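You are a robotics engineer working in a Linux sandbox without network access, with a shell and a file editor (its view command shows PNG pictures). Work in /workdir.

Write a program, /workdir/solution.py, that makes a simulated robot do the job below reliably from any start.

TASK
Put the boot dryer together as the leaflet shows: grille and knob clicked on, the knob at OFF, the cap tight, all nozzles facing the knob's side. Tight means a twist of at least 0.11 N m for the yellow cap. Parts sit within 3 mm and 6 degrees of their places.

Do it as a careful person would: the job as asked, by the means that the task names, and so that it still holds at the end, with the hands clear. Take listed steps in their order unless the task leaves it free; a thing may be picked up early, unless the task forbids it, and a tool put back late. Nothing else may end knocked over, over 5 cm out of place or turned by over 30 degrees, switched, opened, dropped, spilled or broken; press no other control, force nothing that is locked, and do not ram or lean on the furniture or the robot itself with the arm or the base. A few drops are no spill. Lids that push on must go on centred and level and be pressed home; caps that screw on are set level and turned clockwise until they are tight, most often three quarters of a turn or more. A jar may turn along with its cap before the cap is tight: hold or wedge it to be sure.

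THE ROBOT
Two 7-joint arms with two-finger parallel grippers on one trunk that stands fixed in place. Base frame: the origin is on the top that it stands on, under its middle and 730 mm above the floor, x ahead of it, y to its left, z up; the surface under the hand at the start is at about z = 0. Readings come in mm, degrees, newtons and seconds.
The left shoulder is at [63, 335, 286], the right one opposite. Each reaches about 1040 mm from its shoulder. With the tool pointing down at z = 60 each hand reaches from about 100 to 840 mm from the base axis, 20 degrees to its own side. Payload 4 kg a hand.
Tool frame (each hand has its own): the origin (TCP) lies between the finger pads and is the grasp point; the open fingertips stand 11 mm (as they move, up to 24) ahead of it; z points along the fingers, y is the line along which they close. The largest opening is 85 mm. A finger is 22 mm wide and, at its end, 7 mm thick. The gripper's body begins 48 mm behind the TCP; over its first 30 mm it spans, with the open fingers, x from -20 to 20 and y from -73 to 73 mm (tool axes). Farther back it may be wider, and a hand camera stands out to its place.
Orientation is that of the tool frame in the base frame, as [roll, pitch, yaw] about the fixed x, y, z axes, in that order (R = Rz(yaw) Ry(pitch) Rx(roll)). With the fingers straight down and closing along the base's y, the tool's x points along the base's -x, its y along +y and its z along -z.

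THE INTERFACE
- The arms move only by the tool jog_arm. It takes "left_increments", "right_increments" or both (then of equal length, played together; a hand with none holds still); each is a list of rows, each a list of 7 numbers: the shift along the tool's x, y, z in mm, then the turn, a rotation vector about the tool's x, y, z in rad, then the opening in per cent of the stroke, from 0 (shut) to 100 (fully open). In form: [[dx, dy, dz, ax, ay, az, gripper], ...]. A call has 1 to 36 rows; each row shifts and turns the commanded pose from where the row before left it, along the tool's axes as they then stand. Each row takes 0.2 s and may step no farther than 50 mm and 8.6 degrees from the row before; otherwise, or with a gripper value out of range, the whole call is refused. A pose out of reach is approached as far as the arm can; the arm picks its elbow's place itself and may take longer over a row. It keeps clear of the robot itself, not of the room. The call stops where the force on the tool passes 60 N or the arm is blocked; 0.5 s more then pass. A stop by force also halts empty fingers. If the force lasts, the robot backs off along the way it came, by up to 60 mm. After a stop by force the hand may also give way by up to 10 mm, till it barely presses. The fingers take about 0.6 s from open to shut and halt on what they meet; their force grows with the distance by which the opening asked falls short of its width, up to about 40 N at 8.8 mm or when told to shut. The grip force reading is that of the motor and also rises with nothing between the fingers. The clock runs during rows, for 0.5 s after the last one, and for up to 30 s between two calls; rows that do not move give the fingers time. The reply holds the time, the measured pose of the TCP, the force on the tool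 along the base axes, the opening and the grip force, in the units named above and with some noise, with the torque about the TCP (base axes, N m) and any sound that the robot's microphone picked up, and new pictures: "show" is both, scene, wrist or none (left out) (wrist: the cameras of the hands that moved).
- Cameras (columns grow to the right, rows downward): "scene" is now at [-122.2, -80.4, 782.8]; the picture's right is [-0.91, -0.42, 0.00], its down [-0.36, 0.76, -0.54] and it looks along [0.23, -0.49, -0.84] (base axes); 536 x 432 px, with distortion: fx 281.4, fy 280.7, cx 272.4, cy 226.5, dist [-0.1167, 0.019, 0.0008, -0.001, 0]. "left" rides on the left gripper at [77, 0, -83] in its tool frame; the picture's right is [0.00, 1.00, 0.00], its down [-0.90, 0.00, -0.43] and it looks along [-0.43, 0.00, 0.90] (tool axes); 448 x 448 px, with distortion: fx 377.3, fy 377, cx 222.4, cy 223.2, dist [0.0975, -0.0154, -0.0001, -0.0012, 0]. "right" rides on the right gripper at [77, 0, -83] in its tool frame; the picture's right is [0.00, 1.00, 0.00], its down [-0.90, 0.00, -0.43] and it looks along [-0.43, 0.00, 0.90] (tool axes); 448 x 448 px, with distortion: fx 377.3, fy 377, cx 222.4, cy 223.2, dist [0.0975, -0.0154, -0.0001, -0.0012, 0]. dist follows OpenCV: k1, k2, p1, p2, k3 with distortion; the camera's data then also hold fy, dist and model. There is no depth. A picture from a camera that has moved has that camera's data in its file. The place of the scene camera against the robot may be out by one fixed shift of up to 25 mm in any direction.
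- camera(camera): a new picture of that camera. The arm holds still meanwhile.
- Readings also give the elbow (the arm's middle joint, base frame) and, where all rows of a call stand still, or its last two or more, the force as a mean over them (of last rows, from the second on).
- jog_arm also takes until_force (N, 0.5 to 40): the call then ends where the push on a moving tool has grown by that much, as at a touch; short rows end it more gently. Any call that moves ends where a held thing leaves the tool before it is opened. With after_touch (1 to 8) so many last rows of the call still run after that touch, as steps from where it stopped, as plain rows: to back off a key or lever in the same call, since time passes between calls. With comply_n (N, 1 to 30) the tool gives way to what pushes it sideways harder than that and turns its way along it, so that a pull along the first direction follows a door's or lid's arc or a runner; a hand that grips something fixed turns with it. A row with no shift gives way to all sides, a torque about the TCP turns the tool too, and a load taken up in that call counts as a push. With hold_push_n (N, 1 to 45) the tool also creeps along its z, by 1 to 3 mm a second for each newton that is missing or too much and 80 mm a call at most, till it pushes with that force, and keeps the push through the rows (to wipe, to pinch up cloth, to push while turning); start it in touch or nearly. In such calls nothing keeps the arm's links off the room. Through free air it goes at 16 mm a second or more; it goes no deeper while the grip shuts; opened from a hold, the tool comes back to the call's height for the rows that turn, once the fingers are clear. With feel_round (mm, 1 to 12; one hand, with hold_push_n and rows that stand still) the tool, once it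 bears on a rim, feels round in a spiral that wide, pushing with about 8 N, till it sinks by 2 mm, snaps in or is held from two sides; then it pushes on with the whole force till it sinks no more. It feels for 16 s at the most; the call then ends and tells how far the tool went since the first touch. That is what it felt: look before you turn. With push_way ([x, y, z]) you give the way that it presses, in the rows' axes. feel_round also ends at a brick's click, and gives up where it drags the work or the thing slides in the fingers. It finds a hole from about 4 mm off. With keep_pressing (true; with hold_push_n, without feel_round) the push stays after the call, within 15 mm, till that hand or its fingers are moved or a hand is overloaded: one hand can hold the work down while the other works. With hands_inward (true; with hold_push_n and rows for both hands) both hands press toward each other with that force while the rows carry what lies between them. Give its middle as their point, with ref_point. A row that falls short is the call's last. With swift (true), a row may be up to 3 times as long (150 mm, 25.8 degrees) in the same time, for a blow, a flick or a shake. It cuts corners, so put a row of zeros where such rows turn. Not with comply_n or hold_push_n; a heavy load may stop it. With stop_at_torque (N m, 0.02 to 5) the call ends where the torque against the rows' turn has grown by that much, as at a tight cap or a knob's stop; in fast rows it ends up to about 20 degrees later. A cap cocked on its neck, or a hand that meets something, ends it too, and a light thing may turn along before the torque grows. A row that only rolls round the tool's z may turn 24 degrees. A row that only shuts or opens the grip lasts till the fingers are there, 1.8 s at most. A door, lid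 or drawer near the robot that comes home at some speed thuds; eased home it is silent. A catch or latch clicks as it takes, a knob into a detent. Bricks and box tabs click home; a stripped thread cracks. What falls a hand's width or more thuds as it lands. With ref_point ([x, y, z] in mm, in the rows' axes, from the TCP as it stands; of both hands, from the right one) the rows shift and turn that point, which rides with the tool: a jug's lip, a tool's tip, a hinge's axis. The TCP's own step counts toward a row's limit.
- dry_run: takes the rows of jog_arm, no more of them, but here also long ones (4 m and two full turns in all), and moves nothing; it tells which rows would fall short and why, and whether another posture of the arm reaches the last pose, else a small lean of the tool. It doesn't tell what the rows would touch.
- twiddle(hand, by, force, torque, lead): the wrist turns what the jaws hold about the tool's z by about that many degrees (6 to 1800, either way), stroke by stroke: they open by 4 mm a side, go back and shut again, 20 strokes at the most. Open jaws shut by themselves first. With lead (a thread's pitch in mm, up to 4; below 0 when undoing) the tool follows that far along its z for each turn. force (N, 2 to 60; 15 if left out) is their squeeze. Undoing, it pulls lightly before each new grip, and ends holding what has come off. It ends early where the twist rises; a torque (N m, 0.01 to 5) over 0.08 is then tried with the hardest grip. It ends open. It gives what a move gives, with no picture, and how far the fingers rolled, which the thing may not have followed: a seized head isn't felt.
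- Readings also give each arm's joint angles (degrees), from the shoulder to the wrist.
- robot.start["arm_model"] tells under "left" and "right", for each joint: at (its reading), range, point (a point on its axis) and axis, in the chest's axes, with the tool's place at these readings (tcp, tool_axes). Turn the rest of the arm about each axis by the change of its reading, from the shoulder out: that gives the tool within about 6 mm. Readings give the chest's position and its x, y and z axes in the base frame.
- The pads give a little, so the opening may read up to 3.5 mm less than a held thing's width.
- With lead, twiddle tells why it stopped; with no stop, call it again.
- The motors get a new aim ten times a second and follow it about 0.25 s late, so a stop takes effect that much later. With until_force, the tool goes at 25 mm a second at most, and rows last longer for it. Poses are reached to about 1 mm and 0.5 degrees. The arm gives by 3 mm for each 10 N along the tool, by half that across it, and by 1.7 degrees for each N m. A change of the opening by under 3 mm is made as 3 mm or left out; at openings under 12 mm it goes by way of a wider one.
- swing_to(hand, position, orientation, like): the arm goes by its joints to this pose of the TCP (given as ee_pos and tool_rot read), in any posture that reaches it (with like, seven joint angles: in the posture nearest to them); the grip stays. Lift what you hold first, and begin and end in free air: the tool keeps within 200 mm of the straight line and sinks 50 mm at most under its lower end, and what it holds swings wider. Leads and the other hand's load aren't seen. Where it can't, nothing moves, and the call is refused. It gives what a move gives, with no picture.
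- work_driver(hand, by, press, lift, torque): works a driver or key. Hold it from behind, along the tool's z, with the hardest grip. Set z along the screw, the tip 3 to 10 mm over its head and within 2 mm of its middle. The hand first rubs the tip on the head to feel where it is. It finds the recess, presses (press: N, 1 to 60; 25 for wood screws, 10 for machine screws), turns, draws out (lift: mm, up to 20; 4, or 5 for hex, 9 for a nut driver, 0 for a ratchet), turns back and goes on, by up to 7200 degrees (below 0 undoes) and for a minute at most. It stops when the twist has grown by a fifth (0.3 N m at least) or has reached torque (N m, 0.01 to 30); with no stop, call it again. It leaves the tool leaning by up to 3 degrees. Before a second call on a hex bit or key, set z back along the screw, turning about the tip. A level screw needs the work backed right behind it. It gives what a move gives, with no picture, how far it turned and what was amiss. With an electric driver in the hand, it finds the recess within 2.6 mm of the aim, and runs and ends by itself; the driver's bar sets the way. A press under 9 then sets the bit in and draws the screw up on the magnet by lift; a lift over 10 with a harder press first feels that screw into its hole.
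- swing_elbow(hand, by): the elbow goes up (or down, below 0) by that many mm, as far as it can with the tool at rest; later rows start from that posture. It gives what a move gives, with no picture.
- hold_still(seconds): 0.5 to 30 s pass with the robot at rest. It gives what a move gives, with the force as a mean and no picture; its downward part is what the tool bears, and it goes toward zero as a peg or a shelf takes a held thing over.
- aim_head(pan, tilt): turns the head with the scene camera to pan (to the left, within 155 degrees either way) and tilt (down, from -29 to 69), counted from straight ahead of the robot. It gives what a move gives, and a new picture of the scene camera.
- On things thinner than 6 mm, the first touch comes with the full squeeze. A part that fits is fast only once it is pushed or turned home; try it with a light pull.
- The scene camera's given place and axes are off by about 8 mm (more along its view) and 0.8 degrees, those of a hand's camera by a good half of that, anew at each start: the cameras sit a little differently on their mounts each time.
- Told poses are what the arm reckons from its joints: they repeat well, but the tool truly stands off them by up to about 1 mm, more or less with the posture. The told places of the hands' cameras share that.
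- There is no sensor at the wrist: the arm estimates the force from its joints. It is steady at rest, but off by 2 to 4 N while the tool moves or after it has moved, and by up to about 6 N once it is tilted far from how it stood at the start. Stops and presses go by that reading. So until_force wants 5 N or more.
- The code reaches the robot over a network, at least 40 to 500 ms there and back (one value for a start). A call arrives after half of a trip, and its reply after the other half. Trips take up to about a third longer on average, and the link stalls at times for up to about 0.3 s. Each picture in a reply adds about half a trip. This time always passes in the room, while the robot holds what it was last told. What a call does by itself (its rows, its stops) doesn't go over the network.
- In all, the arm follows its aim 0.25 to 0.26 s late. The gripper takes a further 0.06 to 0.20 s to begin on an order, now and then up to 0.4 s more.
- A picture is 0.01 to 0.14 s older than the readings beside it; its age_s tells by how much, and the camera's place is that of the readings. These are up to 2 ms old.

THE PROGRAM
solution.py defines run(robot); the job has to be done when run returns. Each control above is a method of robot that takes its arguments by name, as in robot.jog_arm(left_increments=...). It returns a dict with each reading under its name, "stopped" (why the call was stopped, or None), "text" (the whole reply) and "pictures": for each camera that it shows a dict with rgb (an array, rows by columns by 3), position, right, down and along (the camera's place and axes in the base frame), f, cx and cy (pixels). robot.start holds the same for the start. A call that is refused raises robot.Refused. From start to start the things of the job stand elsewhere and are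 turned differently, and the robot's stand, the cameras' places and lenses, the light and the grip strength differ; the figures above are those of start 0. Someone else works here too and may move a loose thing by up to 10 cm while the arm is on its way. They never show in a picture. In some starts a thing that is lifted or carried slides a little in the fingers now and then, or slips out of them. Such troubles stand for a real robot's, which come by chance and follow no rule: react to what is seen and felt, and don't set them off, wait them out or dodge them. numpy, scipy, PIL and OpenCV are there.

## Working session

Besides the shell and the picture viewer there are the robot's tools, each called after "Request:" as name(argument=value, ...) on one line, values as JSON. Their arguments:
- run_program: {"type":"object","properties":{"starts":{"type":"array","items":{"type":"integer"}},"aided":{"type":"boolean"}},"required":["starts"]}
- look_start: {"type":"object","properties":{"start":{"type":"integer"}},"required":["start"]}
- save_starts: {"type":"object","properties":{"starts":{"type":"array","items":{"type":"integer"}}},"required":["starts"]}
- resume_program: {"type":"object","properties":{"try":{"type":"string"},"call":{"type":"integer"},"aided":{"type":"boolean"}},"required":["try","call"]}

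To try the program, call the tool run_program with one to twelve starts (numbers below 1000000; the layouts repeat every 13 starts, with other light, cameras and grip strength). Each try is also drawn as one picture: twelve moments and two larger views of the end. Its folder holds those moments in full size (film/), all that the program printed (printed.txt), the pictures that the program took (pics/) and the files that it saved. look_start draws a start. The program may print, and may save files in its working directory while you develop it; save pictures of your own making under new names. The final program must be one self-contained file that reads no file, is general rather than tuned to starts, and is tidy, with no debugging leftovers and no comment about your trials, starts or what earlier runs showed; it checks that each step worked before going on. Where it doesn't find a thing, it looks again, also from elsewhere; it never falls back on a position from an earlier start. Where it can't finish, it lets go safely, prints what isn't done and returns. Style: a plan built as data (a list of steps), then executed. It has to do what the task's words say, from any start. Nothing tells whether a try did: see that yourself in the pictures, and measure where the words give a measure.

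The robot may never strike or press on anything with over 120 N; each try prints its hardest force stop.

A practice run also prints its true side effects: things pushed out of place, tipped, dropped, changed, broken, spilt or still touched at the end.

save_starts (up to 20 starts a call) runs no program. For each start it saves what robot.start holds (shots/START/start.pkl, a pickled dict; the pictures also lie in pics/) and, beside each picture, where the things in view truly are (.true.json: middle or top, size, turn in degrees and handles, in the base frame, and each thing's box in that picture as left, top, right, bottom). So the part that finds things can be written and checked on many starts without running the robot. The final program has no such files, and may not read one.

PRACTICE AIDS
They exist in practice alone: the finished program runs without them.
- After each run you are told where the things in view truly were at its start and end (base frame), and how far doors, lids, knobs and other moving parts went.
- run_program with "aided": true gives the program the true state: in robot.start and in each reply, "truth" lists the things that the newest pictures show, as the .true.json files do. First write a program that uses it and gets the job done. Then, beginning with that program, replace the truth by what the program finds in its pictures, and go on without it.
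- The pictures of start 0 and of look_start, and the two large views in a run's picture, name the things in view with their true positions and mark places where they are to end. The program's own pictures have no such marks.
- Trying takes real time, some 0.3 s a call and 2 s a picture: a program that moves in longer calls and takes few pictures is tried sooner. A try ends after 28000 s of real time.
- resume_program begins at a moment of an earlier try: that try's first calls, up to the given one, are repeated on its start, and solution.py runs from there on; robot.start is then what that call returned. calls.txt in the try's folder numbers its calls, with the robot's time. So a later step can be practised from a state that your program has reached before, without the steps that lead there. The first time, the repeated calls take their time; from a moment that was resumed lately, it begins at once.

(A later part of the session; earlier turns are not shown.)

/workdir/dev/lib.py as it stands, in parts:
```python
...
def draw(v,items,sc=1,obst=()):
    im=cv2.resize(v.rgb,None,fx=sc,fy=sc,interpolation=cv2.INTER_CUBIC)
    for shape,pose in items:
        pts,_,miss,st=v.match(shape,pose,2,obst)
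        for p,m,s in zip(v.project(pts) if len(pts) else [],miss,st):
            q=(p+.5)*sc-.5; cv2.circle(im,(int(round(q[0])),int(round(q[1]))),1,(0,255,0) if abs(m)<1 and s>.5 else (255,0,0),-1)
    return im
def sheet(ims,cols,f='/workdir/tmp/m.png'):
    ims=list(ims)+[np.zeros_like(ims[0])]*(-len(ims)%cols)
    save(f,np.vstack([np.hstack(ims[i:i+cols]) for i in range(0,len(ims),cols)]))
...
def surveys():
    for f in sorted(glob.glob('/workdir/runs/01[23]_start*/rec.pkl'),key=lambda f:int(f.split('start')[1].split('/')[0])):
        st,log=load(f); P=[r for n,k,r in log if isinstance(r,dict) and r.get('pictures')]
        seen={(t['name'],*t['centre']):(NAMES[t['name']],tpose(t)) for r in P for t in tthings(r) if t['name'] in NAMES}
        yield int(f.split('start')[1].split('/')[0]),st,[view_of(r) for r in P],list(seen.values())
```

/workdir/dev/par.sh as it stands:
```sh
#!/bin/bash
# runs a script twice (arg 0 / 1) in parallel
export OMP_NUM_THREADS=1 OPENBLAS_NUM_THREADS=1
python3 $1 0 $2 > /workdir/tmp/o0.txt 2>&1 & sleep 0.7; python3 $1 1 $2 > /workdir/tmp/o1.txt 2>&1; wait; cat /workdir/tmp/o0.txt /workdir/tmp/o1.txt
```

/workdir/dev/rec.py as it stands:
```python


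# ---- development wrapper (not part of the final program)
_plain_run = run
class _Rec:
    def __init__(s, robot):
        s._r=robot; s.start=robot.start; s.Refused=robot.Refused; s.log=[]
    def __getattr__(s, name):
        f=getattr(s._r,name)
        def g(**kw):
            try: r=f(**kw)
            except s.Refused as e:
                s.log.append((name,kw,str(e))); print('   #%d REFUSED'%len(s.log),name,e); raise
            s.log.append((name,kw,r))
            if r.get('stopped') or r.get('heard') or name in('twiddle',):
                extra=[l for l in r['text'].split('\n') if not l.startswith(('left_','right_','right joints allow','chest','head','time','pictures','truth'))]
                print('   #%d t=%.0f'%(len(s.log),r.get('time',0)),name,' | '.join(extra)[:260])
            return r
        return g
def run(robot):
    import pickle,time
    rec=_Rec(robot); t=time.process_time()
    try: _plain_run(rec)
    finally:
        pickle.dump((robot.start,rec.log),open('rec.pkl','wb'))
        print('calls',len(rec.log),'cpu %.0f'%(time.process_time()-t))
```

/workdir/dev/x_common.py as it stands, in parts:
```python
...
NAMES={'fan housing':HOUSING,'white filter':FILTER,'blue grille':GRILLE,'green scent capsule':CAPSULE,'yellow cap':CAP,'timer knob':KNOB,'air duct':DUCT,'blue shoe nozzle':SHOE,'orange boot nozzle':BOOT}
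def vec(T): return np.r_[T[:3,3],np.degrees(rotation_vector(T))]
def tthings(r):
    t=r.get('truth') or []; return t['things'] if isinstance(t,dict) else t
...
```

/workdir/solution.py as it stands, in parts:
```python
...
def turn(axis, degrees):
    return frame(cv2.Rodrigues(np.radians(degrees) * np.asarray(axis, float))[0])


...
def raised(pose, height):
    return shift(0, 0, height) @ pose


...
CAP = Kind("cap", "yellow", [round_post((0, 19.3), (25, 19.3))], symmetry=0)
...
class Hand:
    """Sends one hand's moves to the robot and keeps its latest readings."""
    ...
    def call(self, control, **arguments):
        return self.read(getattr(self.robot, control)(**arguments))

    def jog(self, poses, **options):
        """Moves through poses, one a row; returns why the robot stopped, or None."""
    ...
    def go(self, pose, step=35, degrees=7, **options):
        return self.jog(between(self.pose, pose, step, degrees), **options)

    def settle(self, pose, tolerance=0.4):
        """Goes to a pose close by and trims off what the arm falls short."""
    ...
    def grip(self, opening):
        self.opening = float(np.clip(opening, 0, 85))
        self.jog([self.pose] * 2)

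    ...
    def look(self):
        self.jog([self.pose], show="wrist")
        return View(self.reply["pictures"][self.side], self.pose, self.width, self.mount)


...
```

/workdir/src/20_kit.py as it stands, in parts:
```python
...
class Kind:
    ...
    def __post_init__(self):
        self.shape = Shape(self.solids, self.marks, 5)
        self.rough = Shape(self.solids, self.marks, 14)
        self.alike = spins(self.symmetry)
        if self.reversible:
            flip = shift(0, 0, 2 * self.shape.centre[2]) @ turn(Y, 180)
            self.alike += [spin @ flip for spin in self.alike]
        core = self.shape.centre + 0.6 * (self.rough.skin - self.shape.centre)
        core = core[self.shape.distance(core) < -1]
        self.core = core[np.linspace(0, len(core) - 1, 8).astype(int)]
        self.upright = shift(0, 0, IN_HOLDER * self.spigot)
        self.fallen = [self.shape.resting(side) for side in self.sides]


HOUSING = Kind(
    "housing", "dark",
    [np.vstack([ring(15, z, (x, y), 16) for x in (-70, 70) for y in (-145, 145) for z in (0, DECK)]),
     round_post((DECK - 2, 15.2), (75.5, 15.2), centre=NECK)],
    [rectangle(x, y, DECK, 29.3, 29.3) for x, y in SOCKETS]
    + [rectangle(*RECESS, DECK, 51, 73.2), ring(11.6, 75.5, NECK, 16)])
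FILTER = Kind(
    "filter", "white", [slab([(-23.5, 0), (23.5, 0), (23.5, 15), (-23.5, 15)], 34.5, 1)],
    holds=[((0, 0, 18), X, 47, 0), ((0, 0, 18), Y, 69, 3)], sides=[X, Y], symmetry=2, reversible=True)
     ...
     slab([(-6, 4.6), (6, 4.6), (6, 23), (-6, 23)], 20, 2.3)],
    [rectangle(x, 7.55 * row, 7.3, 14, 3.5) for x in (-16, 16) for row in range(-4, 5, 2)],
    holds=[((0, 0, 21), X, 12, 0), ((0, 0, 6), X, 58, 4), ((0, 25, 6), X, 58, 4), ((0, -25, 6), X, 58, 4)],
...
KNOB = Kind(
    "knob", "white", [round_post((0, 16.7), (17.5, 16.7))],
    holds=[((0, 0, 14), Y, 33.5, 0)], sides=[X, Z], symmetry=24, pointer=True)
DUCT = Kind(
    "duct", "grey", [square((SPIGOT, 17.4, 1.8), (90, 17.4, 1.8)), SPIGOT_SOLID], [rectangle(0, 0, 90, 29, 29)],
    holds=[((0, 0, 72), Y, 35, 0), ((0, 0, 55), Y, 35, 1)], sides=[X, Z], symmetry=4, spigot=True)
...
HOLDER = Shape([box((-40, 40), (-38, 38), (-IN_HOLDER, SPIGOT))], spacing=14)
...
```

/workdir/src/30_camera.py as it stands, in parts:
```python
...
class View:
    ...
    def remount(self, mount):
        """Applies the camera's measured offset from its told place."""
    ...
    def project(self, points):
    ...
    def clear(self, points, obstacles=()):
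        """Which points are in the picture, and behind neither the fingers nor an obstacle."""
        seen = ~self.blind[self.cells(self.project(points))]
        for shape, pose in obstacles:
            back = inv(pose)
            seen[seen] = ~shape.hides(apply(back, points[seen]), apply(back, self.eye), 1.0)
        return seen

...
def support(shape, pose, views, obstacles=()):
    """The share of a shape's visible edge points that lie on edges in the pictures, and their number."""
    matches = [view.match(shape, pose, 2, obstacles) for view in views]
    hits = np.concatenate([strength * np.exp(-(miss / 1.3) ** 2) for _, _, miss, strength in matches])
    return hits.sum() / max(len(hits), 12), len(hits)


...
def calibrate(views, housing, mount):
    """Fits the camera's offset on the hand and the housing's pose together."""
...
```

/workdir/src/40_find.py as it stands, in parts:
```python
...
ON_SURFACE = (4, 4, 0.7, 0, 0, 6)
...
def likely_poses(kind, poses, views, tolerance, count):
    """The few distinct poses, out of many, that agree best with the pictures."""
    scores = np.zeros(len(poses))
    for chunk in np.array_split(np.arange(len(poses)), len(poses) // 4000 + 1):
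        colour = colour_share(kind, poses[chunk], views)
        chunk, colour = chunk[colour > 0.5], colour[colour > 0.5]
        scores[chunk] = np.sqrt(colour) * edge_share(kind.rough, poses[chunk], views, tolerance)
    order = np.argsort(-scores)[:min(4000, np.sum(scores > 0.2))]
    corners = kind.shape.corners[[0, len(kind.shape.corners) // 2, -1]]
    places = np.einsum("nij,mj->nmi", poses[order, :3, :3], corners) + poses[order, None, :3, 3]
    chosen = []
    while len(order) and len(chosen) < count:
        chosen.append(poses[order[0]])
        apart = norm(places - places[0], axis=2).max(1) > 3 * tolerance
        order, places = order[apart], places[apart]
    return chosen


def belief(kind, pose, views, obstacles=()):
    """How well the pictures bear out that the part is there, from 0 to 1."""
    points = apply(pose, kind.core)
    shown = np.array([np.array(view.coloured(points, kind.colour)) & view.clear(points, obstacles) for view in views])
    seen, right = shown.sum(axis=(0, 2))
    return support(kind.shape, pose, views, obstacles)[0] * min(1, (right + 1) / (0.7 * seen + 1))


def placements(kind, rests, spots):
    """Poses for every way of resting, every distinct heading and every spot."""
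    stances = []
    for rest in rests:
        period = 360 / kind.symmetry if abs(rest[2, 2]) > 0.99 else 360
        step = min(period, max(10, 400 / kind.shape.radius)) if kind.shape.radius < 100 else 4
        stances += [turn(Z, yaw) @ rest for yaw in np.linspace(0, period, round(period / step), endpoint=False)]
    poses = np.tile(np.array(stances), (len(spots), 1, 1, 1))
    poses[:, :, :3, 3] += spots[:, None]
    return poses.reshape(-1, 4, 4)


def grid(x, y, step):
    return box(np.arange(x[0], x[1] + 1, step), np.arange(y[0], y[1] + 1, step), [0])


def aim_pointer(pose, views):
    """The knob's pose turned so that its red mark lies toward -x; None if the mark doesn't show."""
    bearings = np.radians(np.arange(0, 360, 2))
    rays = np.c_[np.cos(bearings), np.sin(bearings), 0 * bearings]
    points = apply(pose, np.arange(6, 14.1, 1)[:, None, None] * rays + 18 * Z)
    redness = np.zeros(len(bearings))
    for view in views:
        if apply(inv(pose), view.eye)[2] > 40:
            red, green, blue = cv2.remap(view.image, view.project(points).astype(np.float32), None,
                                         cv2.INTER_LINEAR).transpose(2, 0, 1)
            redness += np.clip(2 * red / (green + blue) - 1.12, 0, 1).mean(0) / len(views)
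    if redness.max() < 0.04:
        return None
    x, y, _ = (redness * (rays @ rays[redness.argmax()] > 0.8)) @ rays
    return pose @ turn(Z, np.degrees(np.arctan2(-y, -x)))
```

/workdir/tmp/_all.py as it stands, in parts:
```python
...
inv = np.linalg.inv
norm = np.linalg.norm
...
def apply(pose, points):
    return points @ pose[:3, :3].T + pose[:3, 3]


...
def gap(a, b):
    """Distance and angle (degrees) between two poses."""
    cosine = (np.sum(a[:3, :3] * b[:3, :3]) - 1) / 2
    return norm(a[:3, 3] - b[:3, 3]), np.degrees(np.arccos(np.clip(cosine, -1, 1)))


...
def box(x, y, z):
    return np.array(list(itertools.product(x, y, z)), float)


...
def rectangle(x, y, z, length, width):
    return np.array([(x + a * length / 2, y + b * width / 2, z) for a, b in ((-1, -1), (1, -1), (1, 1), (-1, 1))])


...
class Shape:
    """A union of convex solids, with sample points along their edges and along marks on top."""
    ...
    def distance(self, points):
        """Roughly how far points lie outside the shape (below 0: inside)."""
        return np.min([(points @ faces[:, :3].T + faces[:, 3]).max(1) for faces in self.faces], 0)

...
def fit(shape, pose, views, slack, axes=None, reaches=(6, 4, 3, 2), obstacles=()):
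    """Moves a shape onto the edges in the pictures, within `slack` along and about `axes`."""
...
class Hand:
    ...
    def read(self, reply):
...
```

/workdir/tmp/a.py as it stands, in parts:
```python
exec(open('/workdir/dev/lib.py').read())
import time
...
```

```bash
cd /workdir && python3 - <<'E'
p='/workdir/src/20_kit.py'; s=open(p).read()
s=s.replace("[rectangle(x, 7.55 * row, 7.3, 14, 3.5) for x in (-16, 16) for row in range(-4, 5, 2)],","[box([x], (7.55 * row - 1, 7.55 * row + 1), [7.3]) for x in (-23, 23) for row in range(-4, 5, 2)],")
s=s.replace("self.rough = Shape(self.solids, self.marks, 14)","self.rough = Shape(self.solids, self.marks, max(14, self.shape.radius / 6))")
open(p,'w').write(s)
p='/workdir/src/40_find.py'; s=open(p).read()
s=s.replace('''        if apply(inv(pose), view.eye)[2] > 40:
            red, green, blue = cv2.remap(view.image, view.project(points).astype(np.float32), None,
                                         cv2.INTER_LINEAR).transpose(2, 0, 1)
            redness += np.clip(2 * red / (green + blue) - 1.12, 0, 1).mean(0) / len(views)
''','''        if apply(inv(pose), view.eye)[2] > 40 and view.clear(points[:, ::30].reshape(-1, 3)).all():
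            red, green, blue = cv2.remap(view.image, view.project(points).astype(np.float32), None,
                                         cv2.INTER_LINEAR, borderMode=cv2.BORDER_REPLICATE).transpose(2, 0, 1)
            redness += np.clip(2 * red / (green + blue) - 1.12, 0, 1).mean(0)
''')
s=s.replace("if kind.shape.radius < 100 else 4","if kind.shape.radius < 100 else 6")
s=s.replace('''        apart = norm(places - places[0], axis=2).max(1) > 3 * tolerance
''','''        apart = norm(places - places[0], axis=2).max(1) > 3 * tolerance
        if sum(gap(pose, chosen[-1])[0] < 30 for pose in chosen) > count / 4:
            apart &= norm(poses[order, :3, 3] - chosen[-1][:3, 3], axis=1) > 30
''')
open(p,'w').write(s)
E
cat > tmp/b.py <<'E'
exec(open('/workdir/dev/lib.py').read())
ims=[]
for s,st,V,seen in surveys():
    if s not in(17,18,19,23,13,22,24): continue
    Ht=[p for k,p in seen if k is HOUSING][0]; CV=[V[i] for i in(1,2,5,6,7)]; H,M=calibrate(CV,Ht,np.eye(4))
    for v in V: v.remount(M)
    spots=grid((80,460),(-1060,40),5); spots=spots[HOUSING.shape.distance(apply(inv(H),spots+10*Z))>10]
    for k in (FILTER,KNOB,DUCT):
        R=[]
        for p in likely_poses(k,placements(k,[k.upright],spots),V[:5],4,8 if k is not DUCT else 24):
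            ob=[(HOUSING.rough,H)]+[(HOLDER,p)]*k.spigot
            p=fit(k.shape,p,V[:5],ON_SURFACE,obstacles=ob)
            if min(gap(p,q)[0] for kk,q in seen if kk is k)>20: R.append((belief(k,p,V[:5],ob),p))
        b,p=max(R,key=lambda r:r[0]); c=apply(p,k.shape.centre)
        v=min(V[:5],key=lambda v:abs(v.eye[1]-c[1])); im=np.pad(draw(v,[(k.shape,p)],2),((150,150),(150,150),(0,0))); u=(v.project(c)*2).astype(int).clip(0,890)
        im=im[u[1]:u[1]+300,u[0]:u[0]+300].copy(); cv2.putText(im,'%d %s %.2f n%d'%(s,k.name,b,support(k.shape,p,V[:5])[1]),(5,20),0,.6,(255,0,255),2); ims.append(im)
sheet(ims,6)
E
python3 tmp/b.py
```

```text
(no output)
```

View /workdir/tmp/m.png

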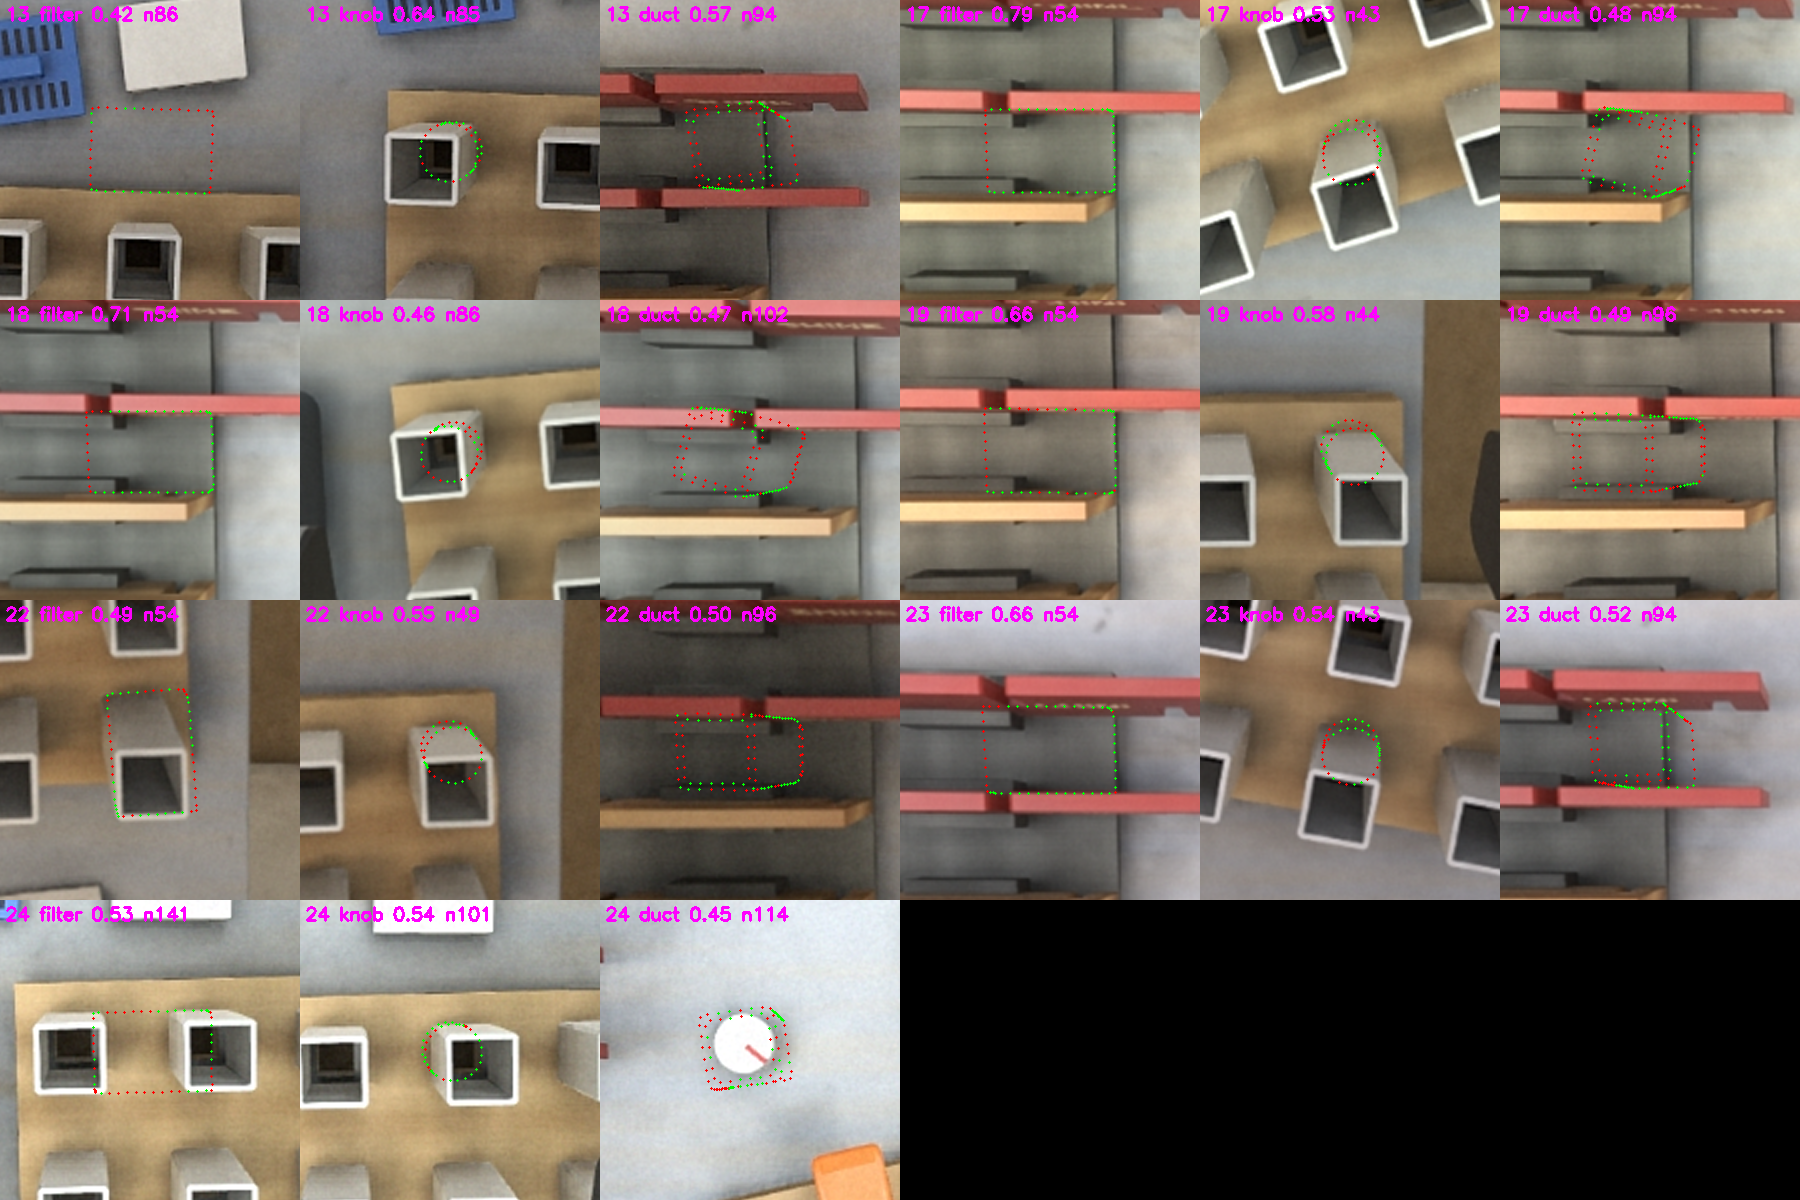

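```bash
cd /workdir
cat > dev/x2.py <<'E'
def run(robot):
    h=Hand(robot,'right'); h.opening=0
    def tell(tag): print(tag,'t',h.reply['time'],vec(h.pose)[:3],'w',h.width,'F',h.force,'T',h.reply['right_wrist_torque'])
    def truth(name):
        print('   truth',[(t['centre'],t['yaw'],t['tilt'],t['foot_top_z']) for t in tthings(h.reply) if NAMES.get(t['name']) is name])
    tell('start')
    if h.width>36:
        h.jog([h.pose]*3,hold_push_n=10,feel_round=3); tell('felt'); h.look(); truth(CAP)
        h.call('twiddle',hand='right',by=1080,torque=0.17,lead=3); tell('tw'); h.opening=h.width; h.look(); truth(CAP); truth(HOUSING)
        for tq in(0.17,0.25,0.35,0.5):
            h.call('twiddle',hand='right',by=120,torque=tq,lead=3); tell('tw %g'%tq); h.opening=h.width; h.look(); truth(CAP); truth(HOUSING)
    else:
        h.jog([h.pose]*3,hold_push_n=30,feel_round=3); tell('felt'); h.look(); truth(KNOB); truth(HOUSING)
        T=h.pose
        for a in(0,4,-8,20,-16):
            if a: h.settle(T); h.grip(0); h.jog([T@turn(Z,a*k/4) for k in(1,2,3,4)]+[T@turn(Z,a)]*2); tell('turn %d'%a)
            h.grip(50); h.go(raised(T,20)); h.look(); truth(KNOB); truth(HOUSING)
E
cat src/*.py dev/x_common.py dev/x2.py dev/rec.py > solution.py
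```

```text
(no output)
```

Request:
resume_program(try="010_start1", call=111, aided=true)

```text
start 1: the program ran to its end; ended at 342 s after 12 calls; force stops 0; side effects: none; picture: runs/015_start1/film.png
truly, at the start (base frame, mm): fan housing middle [212.0, -505.0, 38.0], turned 87.0 degrees; air duct middle [230.0, -875.0, 51.0], turned 95.0 degrees; air duct middle [151.0, -882.0, 51.0], turned 95.0 degrees; air duct middle [224.0, -803.0, 51.0], turned 95.0 degrees; air duct middle [144.0, -810.0, 51.0], turned 95.0 degrees; air duct middle [217.0, -731.0, 51.0], turned 95.0 degrees; air duct middle [137.0, -738.0, 51.0], turned 95.0 degrees; orange boot nozzle middle [208.0, -216.0, 56.0], turned 109.0 degrees; blue shoe nozzle middle [165.0, -159.0, 59.0], turned 109.0 degrees; orange boot nozzle middle [164.0, -88.0, 56.0], turned 109.0 degrees; blue shoe nozzle middle [120.0, -31.0, 59.0], turned 109.0 degrees; green scent capsule middle [420.0, -315.0, 21.0], turned 116.0 degrees; blue grille middle [385.0, -686.0, 12.0], turned 74.0 degrees; yellow cap middle [275.0, -136.0, 13.0], turned 80.0 degrees; timer knob middle [353.0, -100.0, 9.0], turned 129.0 degrees; red side board middle [390.0, 170.0, 43.0], turned 90.0 degrees
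truly, at the end (base frame, mm): fan housing middle [213.0, -505.0, 38.0], turned 87.0 degrees; air duct middle [230.0, -875.0, 51.0], turned 95.0 degrees; air duct middle [151.0, -882.0, 51.0], turned 95.0 degrees; air duct middle [224.0, -803.0, 51.0], turned 95.0 degrees; air duct middle [144.0, -810.0, 51.0], turned 95.0 degrees; air duct middle [217.0, -731.0, 51.0], turned 95.0 degrees; air duct middle [137.0, -738.0, 51.0], turned 95.0 degrees; orange boot nozzle middle [208.0, -216.0, 56.0], turned 109.0 degrees; blue shoe nozzle middle [165.0, -159.0, 59.0], turned 109.0 degrees; orange boot nozzle middle [164.0, -88.0, 56.0], turned 109.0 degrees; blue shoe nozzle middle [120.0, -31.0, 59.0], turned 109.0 degrees; blue grille middle [246.0, -597.0, 76.0], turned 87.0 degrees; yellow cap middle [251.0, -492.0, 78.0], turned 141.0 degrees; timer knob middle [353.0, -100.0, 9.0], turned 129.0 degrees; duct holder middle [184.0, -806.0, 13.0], turned 95.0 degrees; red side board middle [390.0, 170.0, 43.0], turned 90.0 degrees
start t 219.8 [ 250.7 -491.7  105.5] w 38.4 F [-1.4  0.2  1.4] T [0.0, -0.04, 0.09]
   #1 t=227 jog_arm the right tool went since the first touch: [-0.4, -1.2, -4.5] | stopped in row 3 (right hand): it sank and bears again, or is held from two sides; the commanded pose is now the measured one
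felt t 226.8 [ 250.3 -492.9  100.9] w 38.4 F [-1.3 -0.7  1.2] T [-0.03, -0.06, -0.05]
   truth [([251.0, -492.0, 84.0], 136.0, 0, [72.0, 97.0])]
   #3 t=287 twiddle fingers rolled: 709.0 | strokes: 6 | stopped: the twist at the wrist rose to the torque asked for
tw t 287.1 [ 251.4 -492.1   94.9] w 57.6 F [-0.6 -1.2 -1.2] T [0.07, -0.05, 0.01]
   truth [([251.0, -492.0, 78.0], 140.0, 0, [66.0, 91.0])]
   truth [([213.0, -505.0, 38.0], 87.0, 0, [0.0, 76.0])]
   #5 t=300 twiddle fingers rolled: 2.0 | strokes: 2 | stopped: the twist at the wrist rose to the torque asked for
tw 0.17 t 300.4 [ 251.3 -492.    95.1] w 57.6 F [ 0.1 -0.9 -1.1] T [0.12, 0.03, -0.08]
   truth [([251.0, -492.0, 78.0], 139.0, 0, [66.0, 91.0])]
   truth [([213.0, -505.0, 38.0], 87.0, 0, [0.0, 76.0])]
   #7 t=314 twiddle fingers rolled: 2.0 | strokes: 2 | stopped: the twist at the wrist rose to the torque asked for
tw 0.25 t 313.6 [ 251.2 -492.    95.2] w 57.3 F [-1.1 -0.2 -1.8] T [-0.04, -0.14, 0.1]
   truth [([251.0, -492.0, 78.0], 138.0, 0, [66.0, 91.0])]
   truth [([213.0, -505.0, 38.0], 87.0, 0, [0.0, 76.0])]
   #9 t=327 twiddle fingers rolled: 2.0 | strokes: 2 | stopped: the twist at the wrist rose to the torque asked for
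tw 0.35 t 326.9 [ 251.3 -492.    95.3] w 57.0 F [ 0.3 -1.   0.6] T [0.16, 0.02, 0.06]
   truth [([251.0, -492.0, 78.0], 140.0, 0, [66.0, 91.0])]
   truth [([213.0, -505.0, 38.0], 87.0, 0, [0.0, 76.0])]
   #11 t=340 twiddle fingers rolled: 2.0 | strokes: 2 | stopped: the twist at the wrist rose to the torque asked for
tw 0.5 t 340.3 [ 251.3 -491.6   95.1] w 57.6 F [-0.8 -2.3 -0.2] T [0.17, -0.05, 0.07]
   truth [([251.0, -492.0, 78.0], 141.0, 0, [66.0, 91.0])]
   truth [([213.0, -505.0, 38.0], 87.0, 0, [0.0, 76.0])]
calls 12 cpu 1
```

Request:
resume_program(try="010_start1", call=138, aided=true)

```text
start 1: the program ran to its end; ended at 372 s after 33 calls; force stops 0; side effects: none; picture: runs/016_start1/film.png
truly, at the start (base frame, mm): fan housing middle [212.0, -505.0, 38.0], turned 87.0 degrees; air duct middle [230.0, -875.0, 51.0], turned 95.0 degrees; air duct middle [151.0, -882.0, 51.0], turned 95.0 degrees; air duct middle [224.0, -803.0, 51.0], turned 95.0 degrees; air duct middle [144.0, -810.0, 51.0], turned 95.0 degrees; air duct middle [217.0, -731.0, 51.0], turned 95.0 degrees; air duct middle [137.0, -738.0, 51.0], turned 95.0 degrees; orange boot nozzle middle [208.0, -216.0, 56.0], turned 109.0 degrees; blue shoe nozzle middle [165.0, -159.0, 59.0], turned 109.0 degrees; orange boot nozzle middle [164.0, -88.0, 56.0], turned 109.0 degrees; blue shoe nozzle middle [120.0, -31.0, 59.0], turned 109.0 degrees; green scent capsule middle [420.0, -315.0, 21.0], turned 116.0 degrees; blue grille middle [385.0, -686.0, 12.0], turned 74.0 degrees; yellow cap middle [275.0, -136.0, 13.0], turned 80.0 degrees; timer knob middle [353.0, -100.0, 9.0], turned 129.0 degrees; red side board middle [390.0, 170.0, 43.0], turned 90.0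 degrees
truly, at the end (base frame, mm): fan housing middle [213.0, -504.0, 38.0], turned 87.0 degrees; air duct middle [151.0, -882.0, 51.0], turned 95.0 degrees; air duct middle [144.0, -810.0, 51.0], turned 95.0 degrees; air duct middle [137.0, -738.0, 51.0], turned 95.0 degrees; orange boot nozzle middle [208.0, -216.0, 56.0], turned 109.0 degrees; blue shoe nozzle middle [165.0, -159.0, 59.0], turned 109.0 degrees; orange boot nozzle middle [164.0, -88.0, 56.0], turned 109.0 degrees; blue shoe nozzle middle [120.0, -31.0, 59.0], turned 109.0 degrees; blue grille middle [246.0, -596.0, 76.0], turned 87.0 degrees; yellow cap middle [252.0, -491.0, 78.0], turned 116.0 degrees; timer knob middle [257.0, -401.0, 75.0], turned 89.0 degrees; nozzle holder middle [154.0, -127.0, 13.0], turned 109.0 degrees; red side board middle [390.0, 170.0, 43.0], turned 90.0 degrees; red side board middle [336.0, 170.0, 43.0], turned 90.0 degrees; divider middle [282.0, 170.0, 43.0], turned 90.0 degrees; duct holder middle [184.0, -806.0, 13.0], turned 95.0 degrees
start t 321.9 [ 254.9 -402.8  103.9] w 33.6 F [ 1.2  0.4 -1.2] T [-0.06, 0.18, 0.04]
   #1 t=326 jog_arm right hand out of reach, approached as far as the arm can: row 3 (row 3: joint 4 at its end (1 is at the shoulder); short by 0.0 mm and 0.0 degrees) | the right tool went since the first touch: [1.4, 2.5, -15.0] | heard: snap | stopped in row 3 (right hand): i
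felt t 326.5 [ 256.  -400.1   89. ] w 33.6 F [ 0.1 -0.1  0.6] T [-0.07, -0.09, 0.23]
   truth [([257.0, -401.0, 75.0], 86.0, 0, [66.0, 84.0])]
   truth [([213.0, -504.0, 38.0], 87.0, 0, [0.0, 76.0])]
   truth [([257.0, -401.0, 75.0], 86.0, 0, [66.0, 84.0])]
   truth [([213.0, -504.0, 38.0], 87.0, 0, [0.0, 76.0])]
turn 4 t 339.1 [ 256.2 -400.2   89. ] w 33.3 F [0.7 1.2 0.4] T [-0.19, 0.17, -0.05]
   truth [([257.0, -401.0, 75.0], 82.0, 0, [66.0, 84.0])]
   truth [([213.0, -504.0, 38.0], 87.0, 0, [0.0, 76.0])]
turn -8 t 347.3 [ 255.9 -400.3   89.2] w 33.3 F [-2.5 -0.8  1. ] T [-0.02, -0.24, 0.07]
   truth [([257.0, -401.0, 75.0], 90.0, 0, [66.0, 84.0])]
   truth [([213.0, -504.0, 38.0], 87.0, 0, [0.0, 76.0])]
turn 20 t 356.4 [ 256.5 -400.2   89.2] w 33.9 F [0.8 1.9 0.1] T [-0.02, -0.03, 0.06]
   truth [([257.0, -401.0, 75.0], 75.0, 0, [66.0, 84.0])]
   truth [([213.0, -504.0, 38.0], 87.0, 0, [0.0, 76.0])]
turn -16 t 367.8 [ 256.2 -400.3   89.3] w 33.9 F [-0.4 -0.8  0.1] T [-0.1, 0.01, -0.04]
   truth [([257.0, -401.0, 75.0], 89.0, 0, [66.0, 84.0])]
   truth [([213.0, -504.0, 38.0], 87.0, 0, [0.0, 76.0])]
calls 33 cpu 1
```

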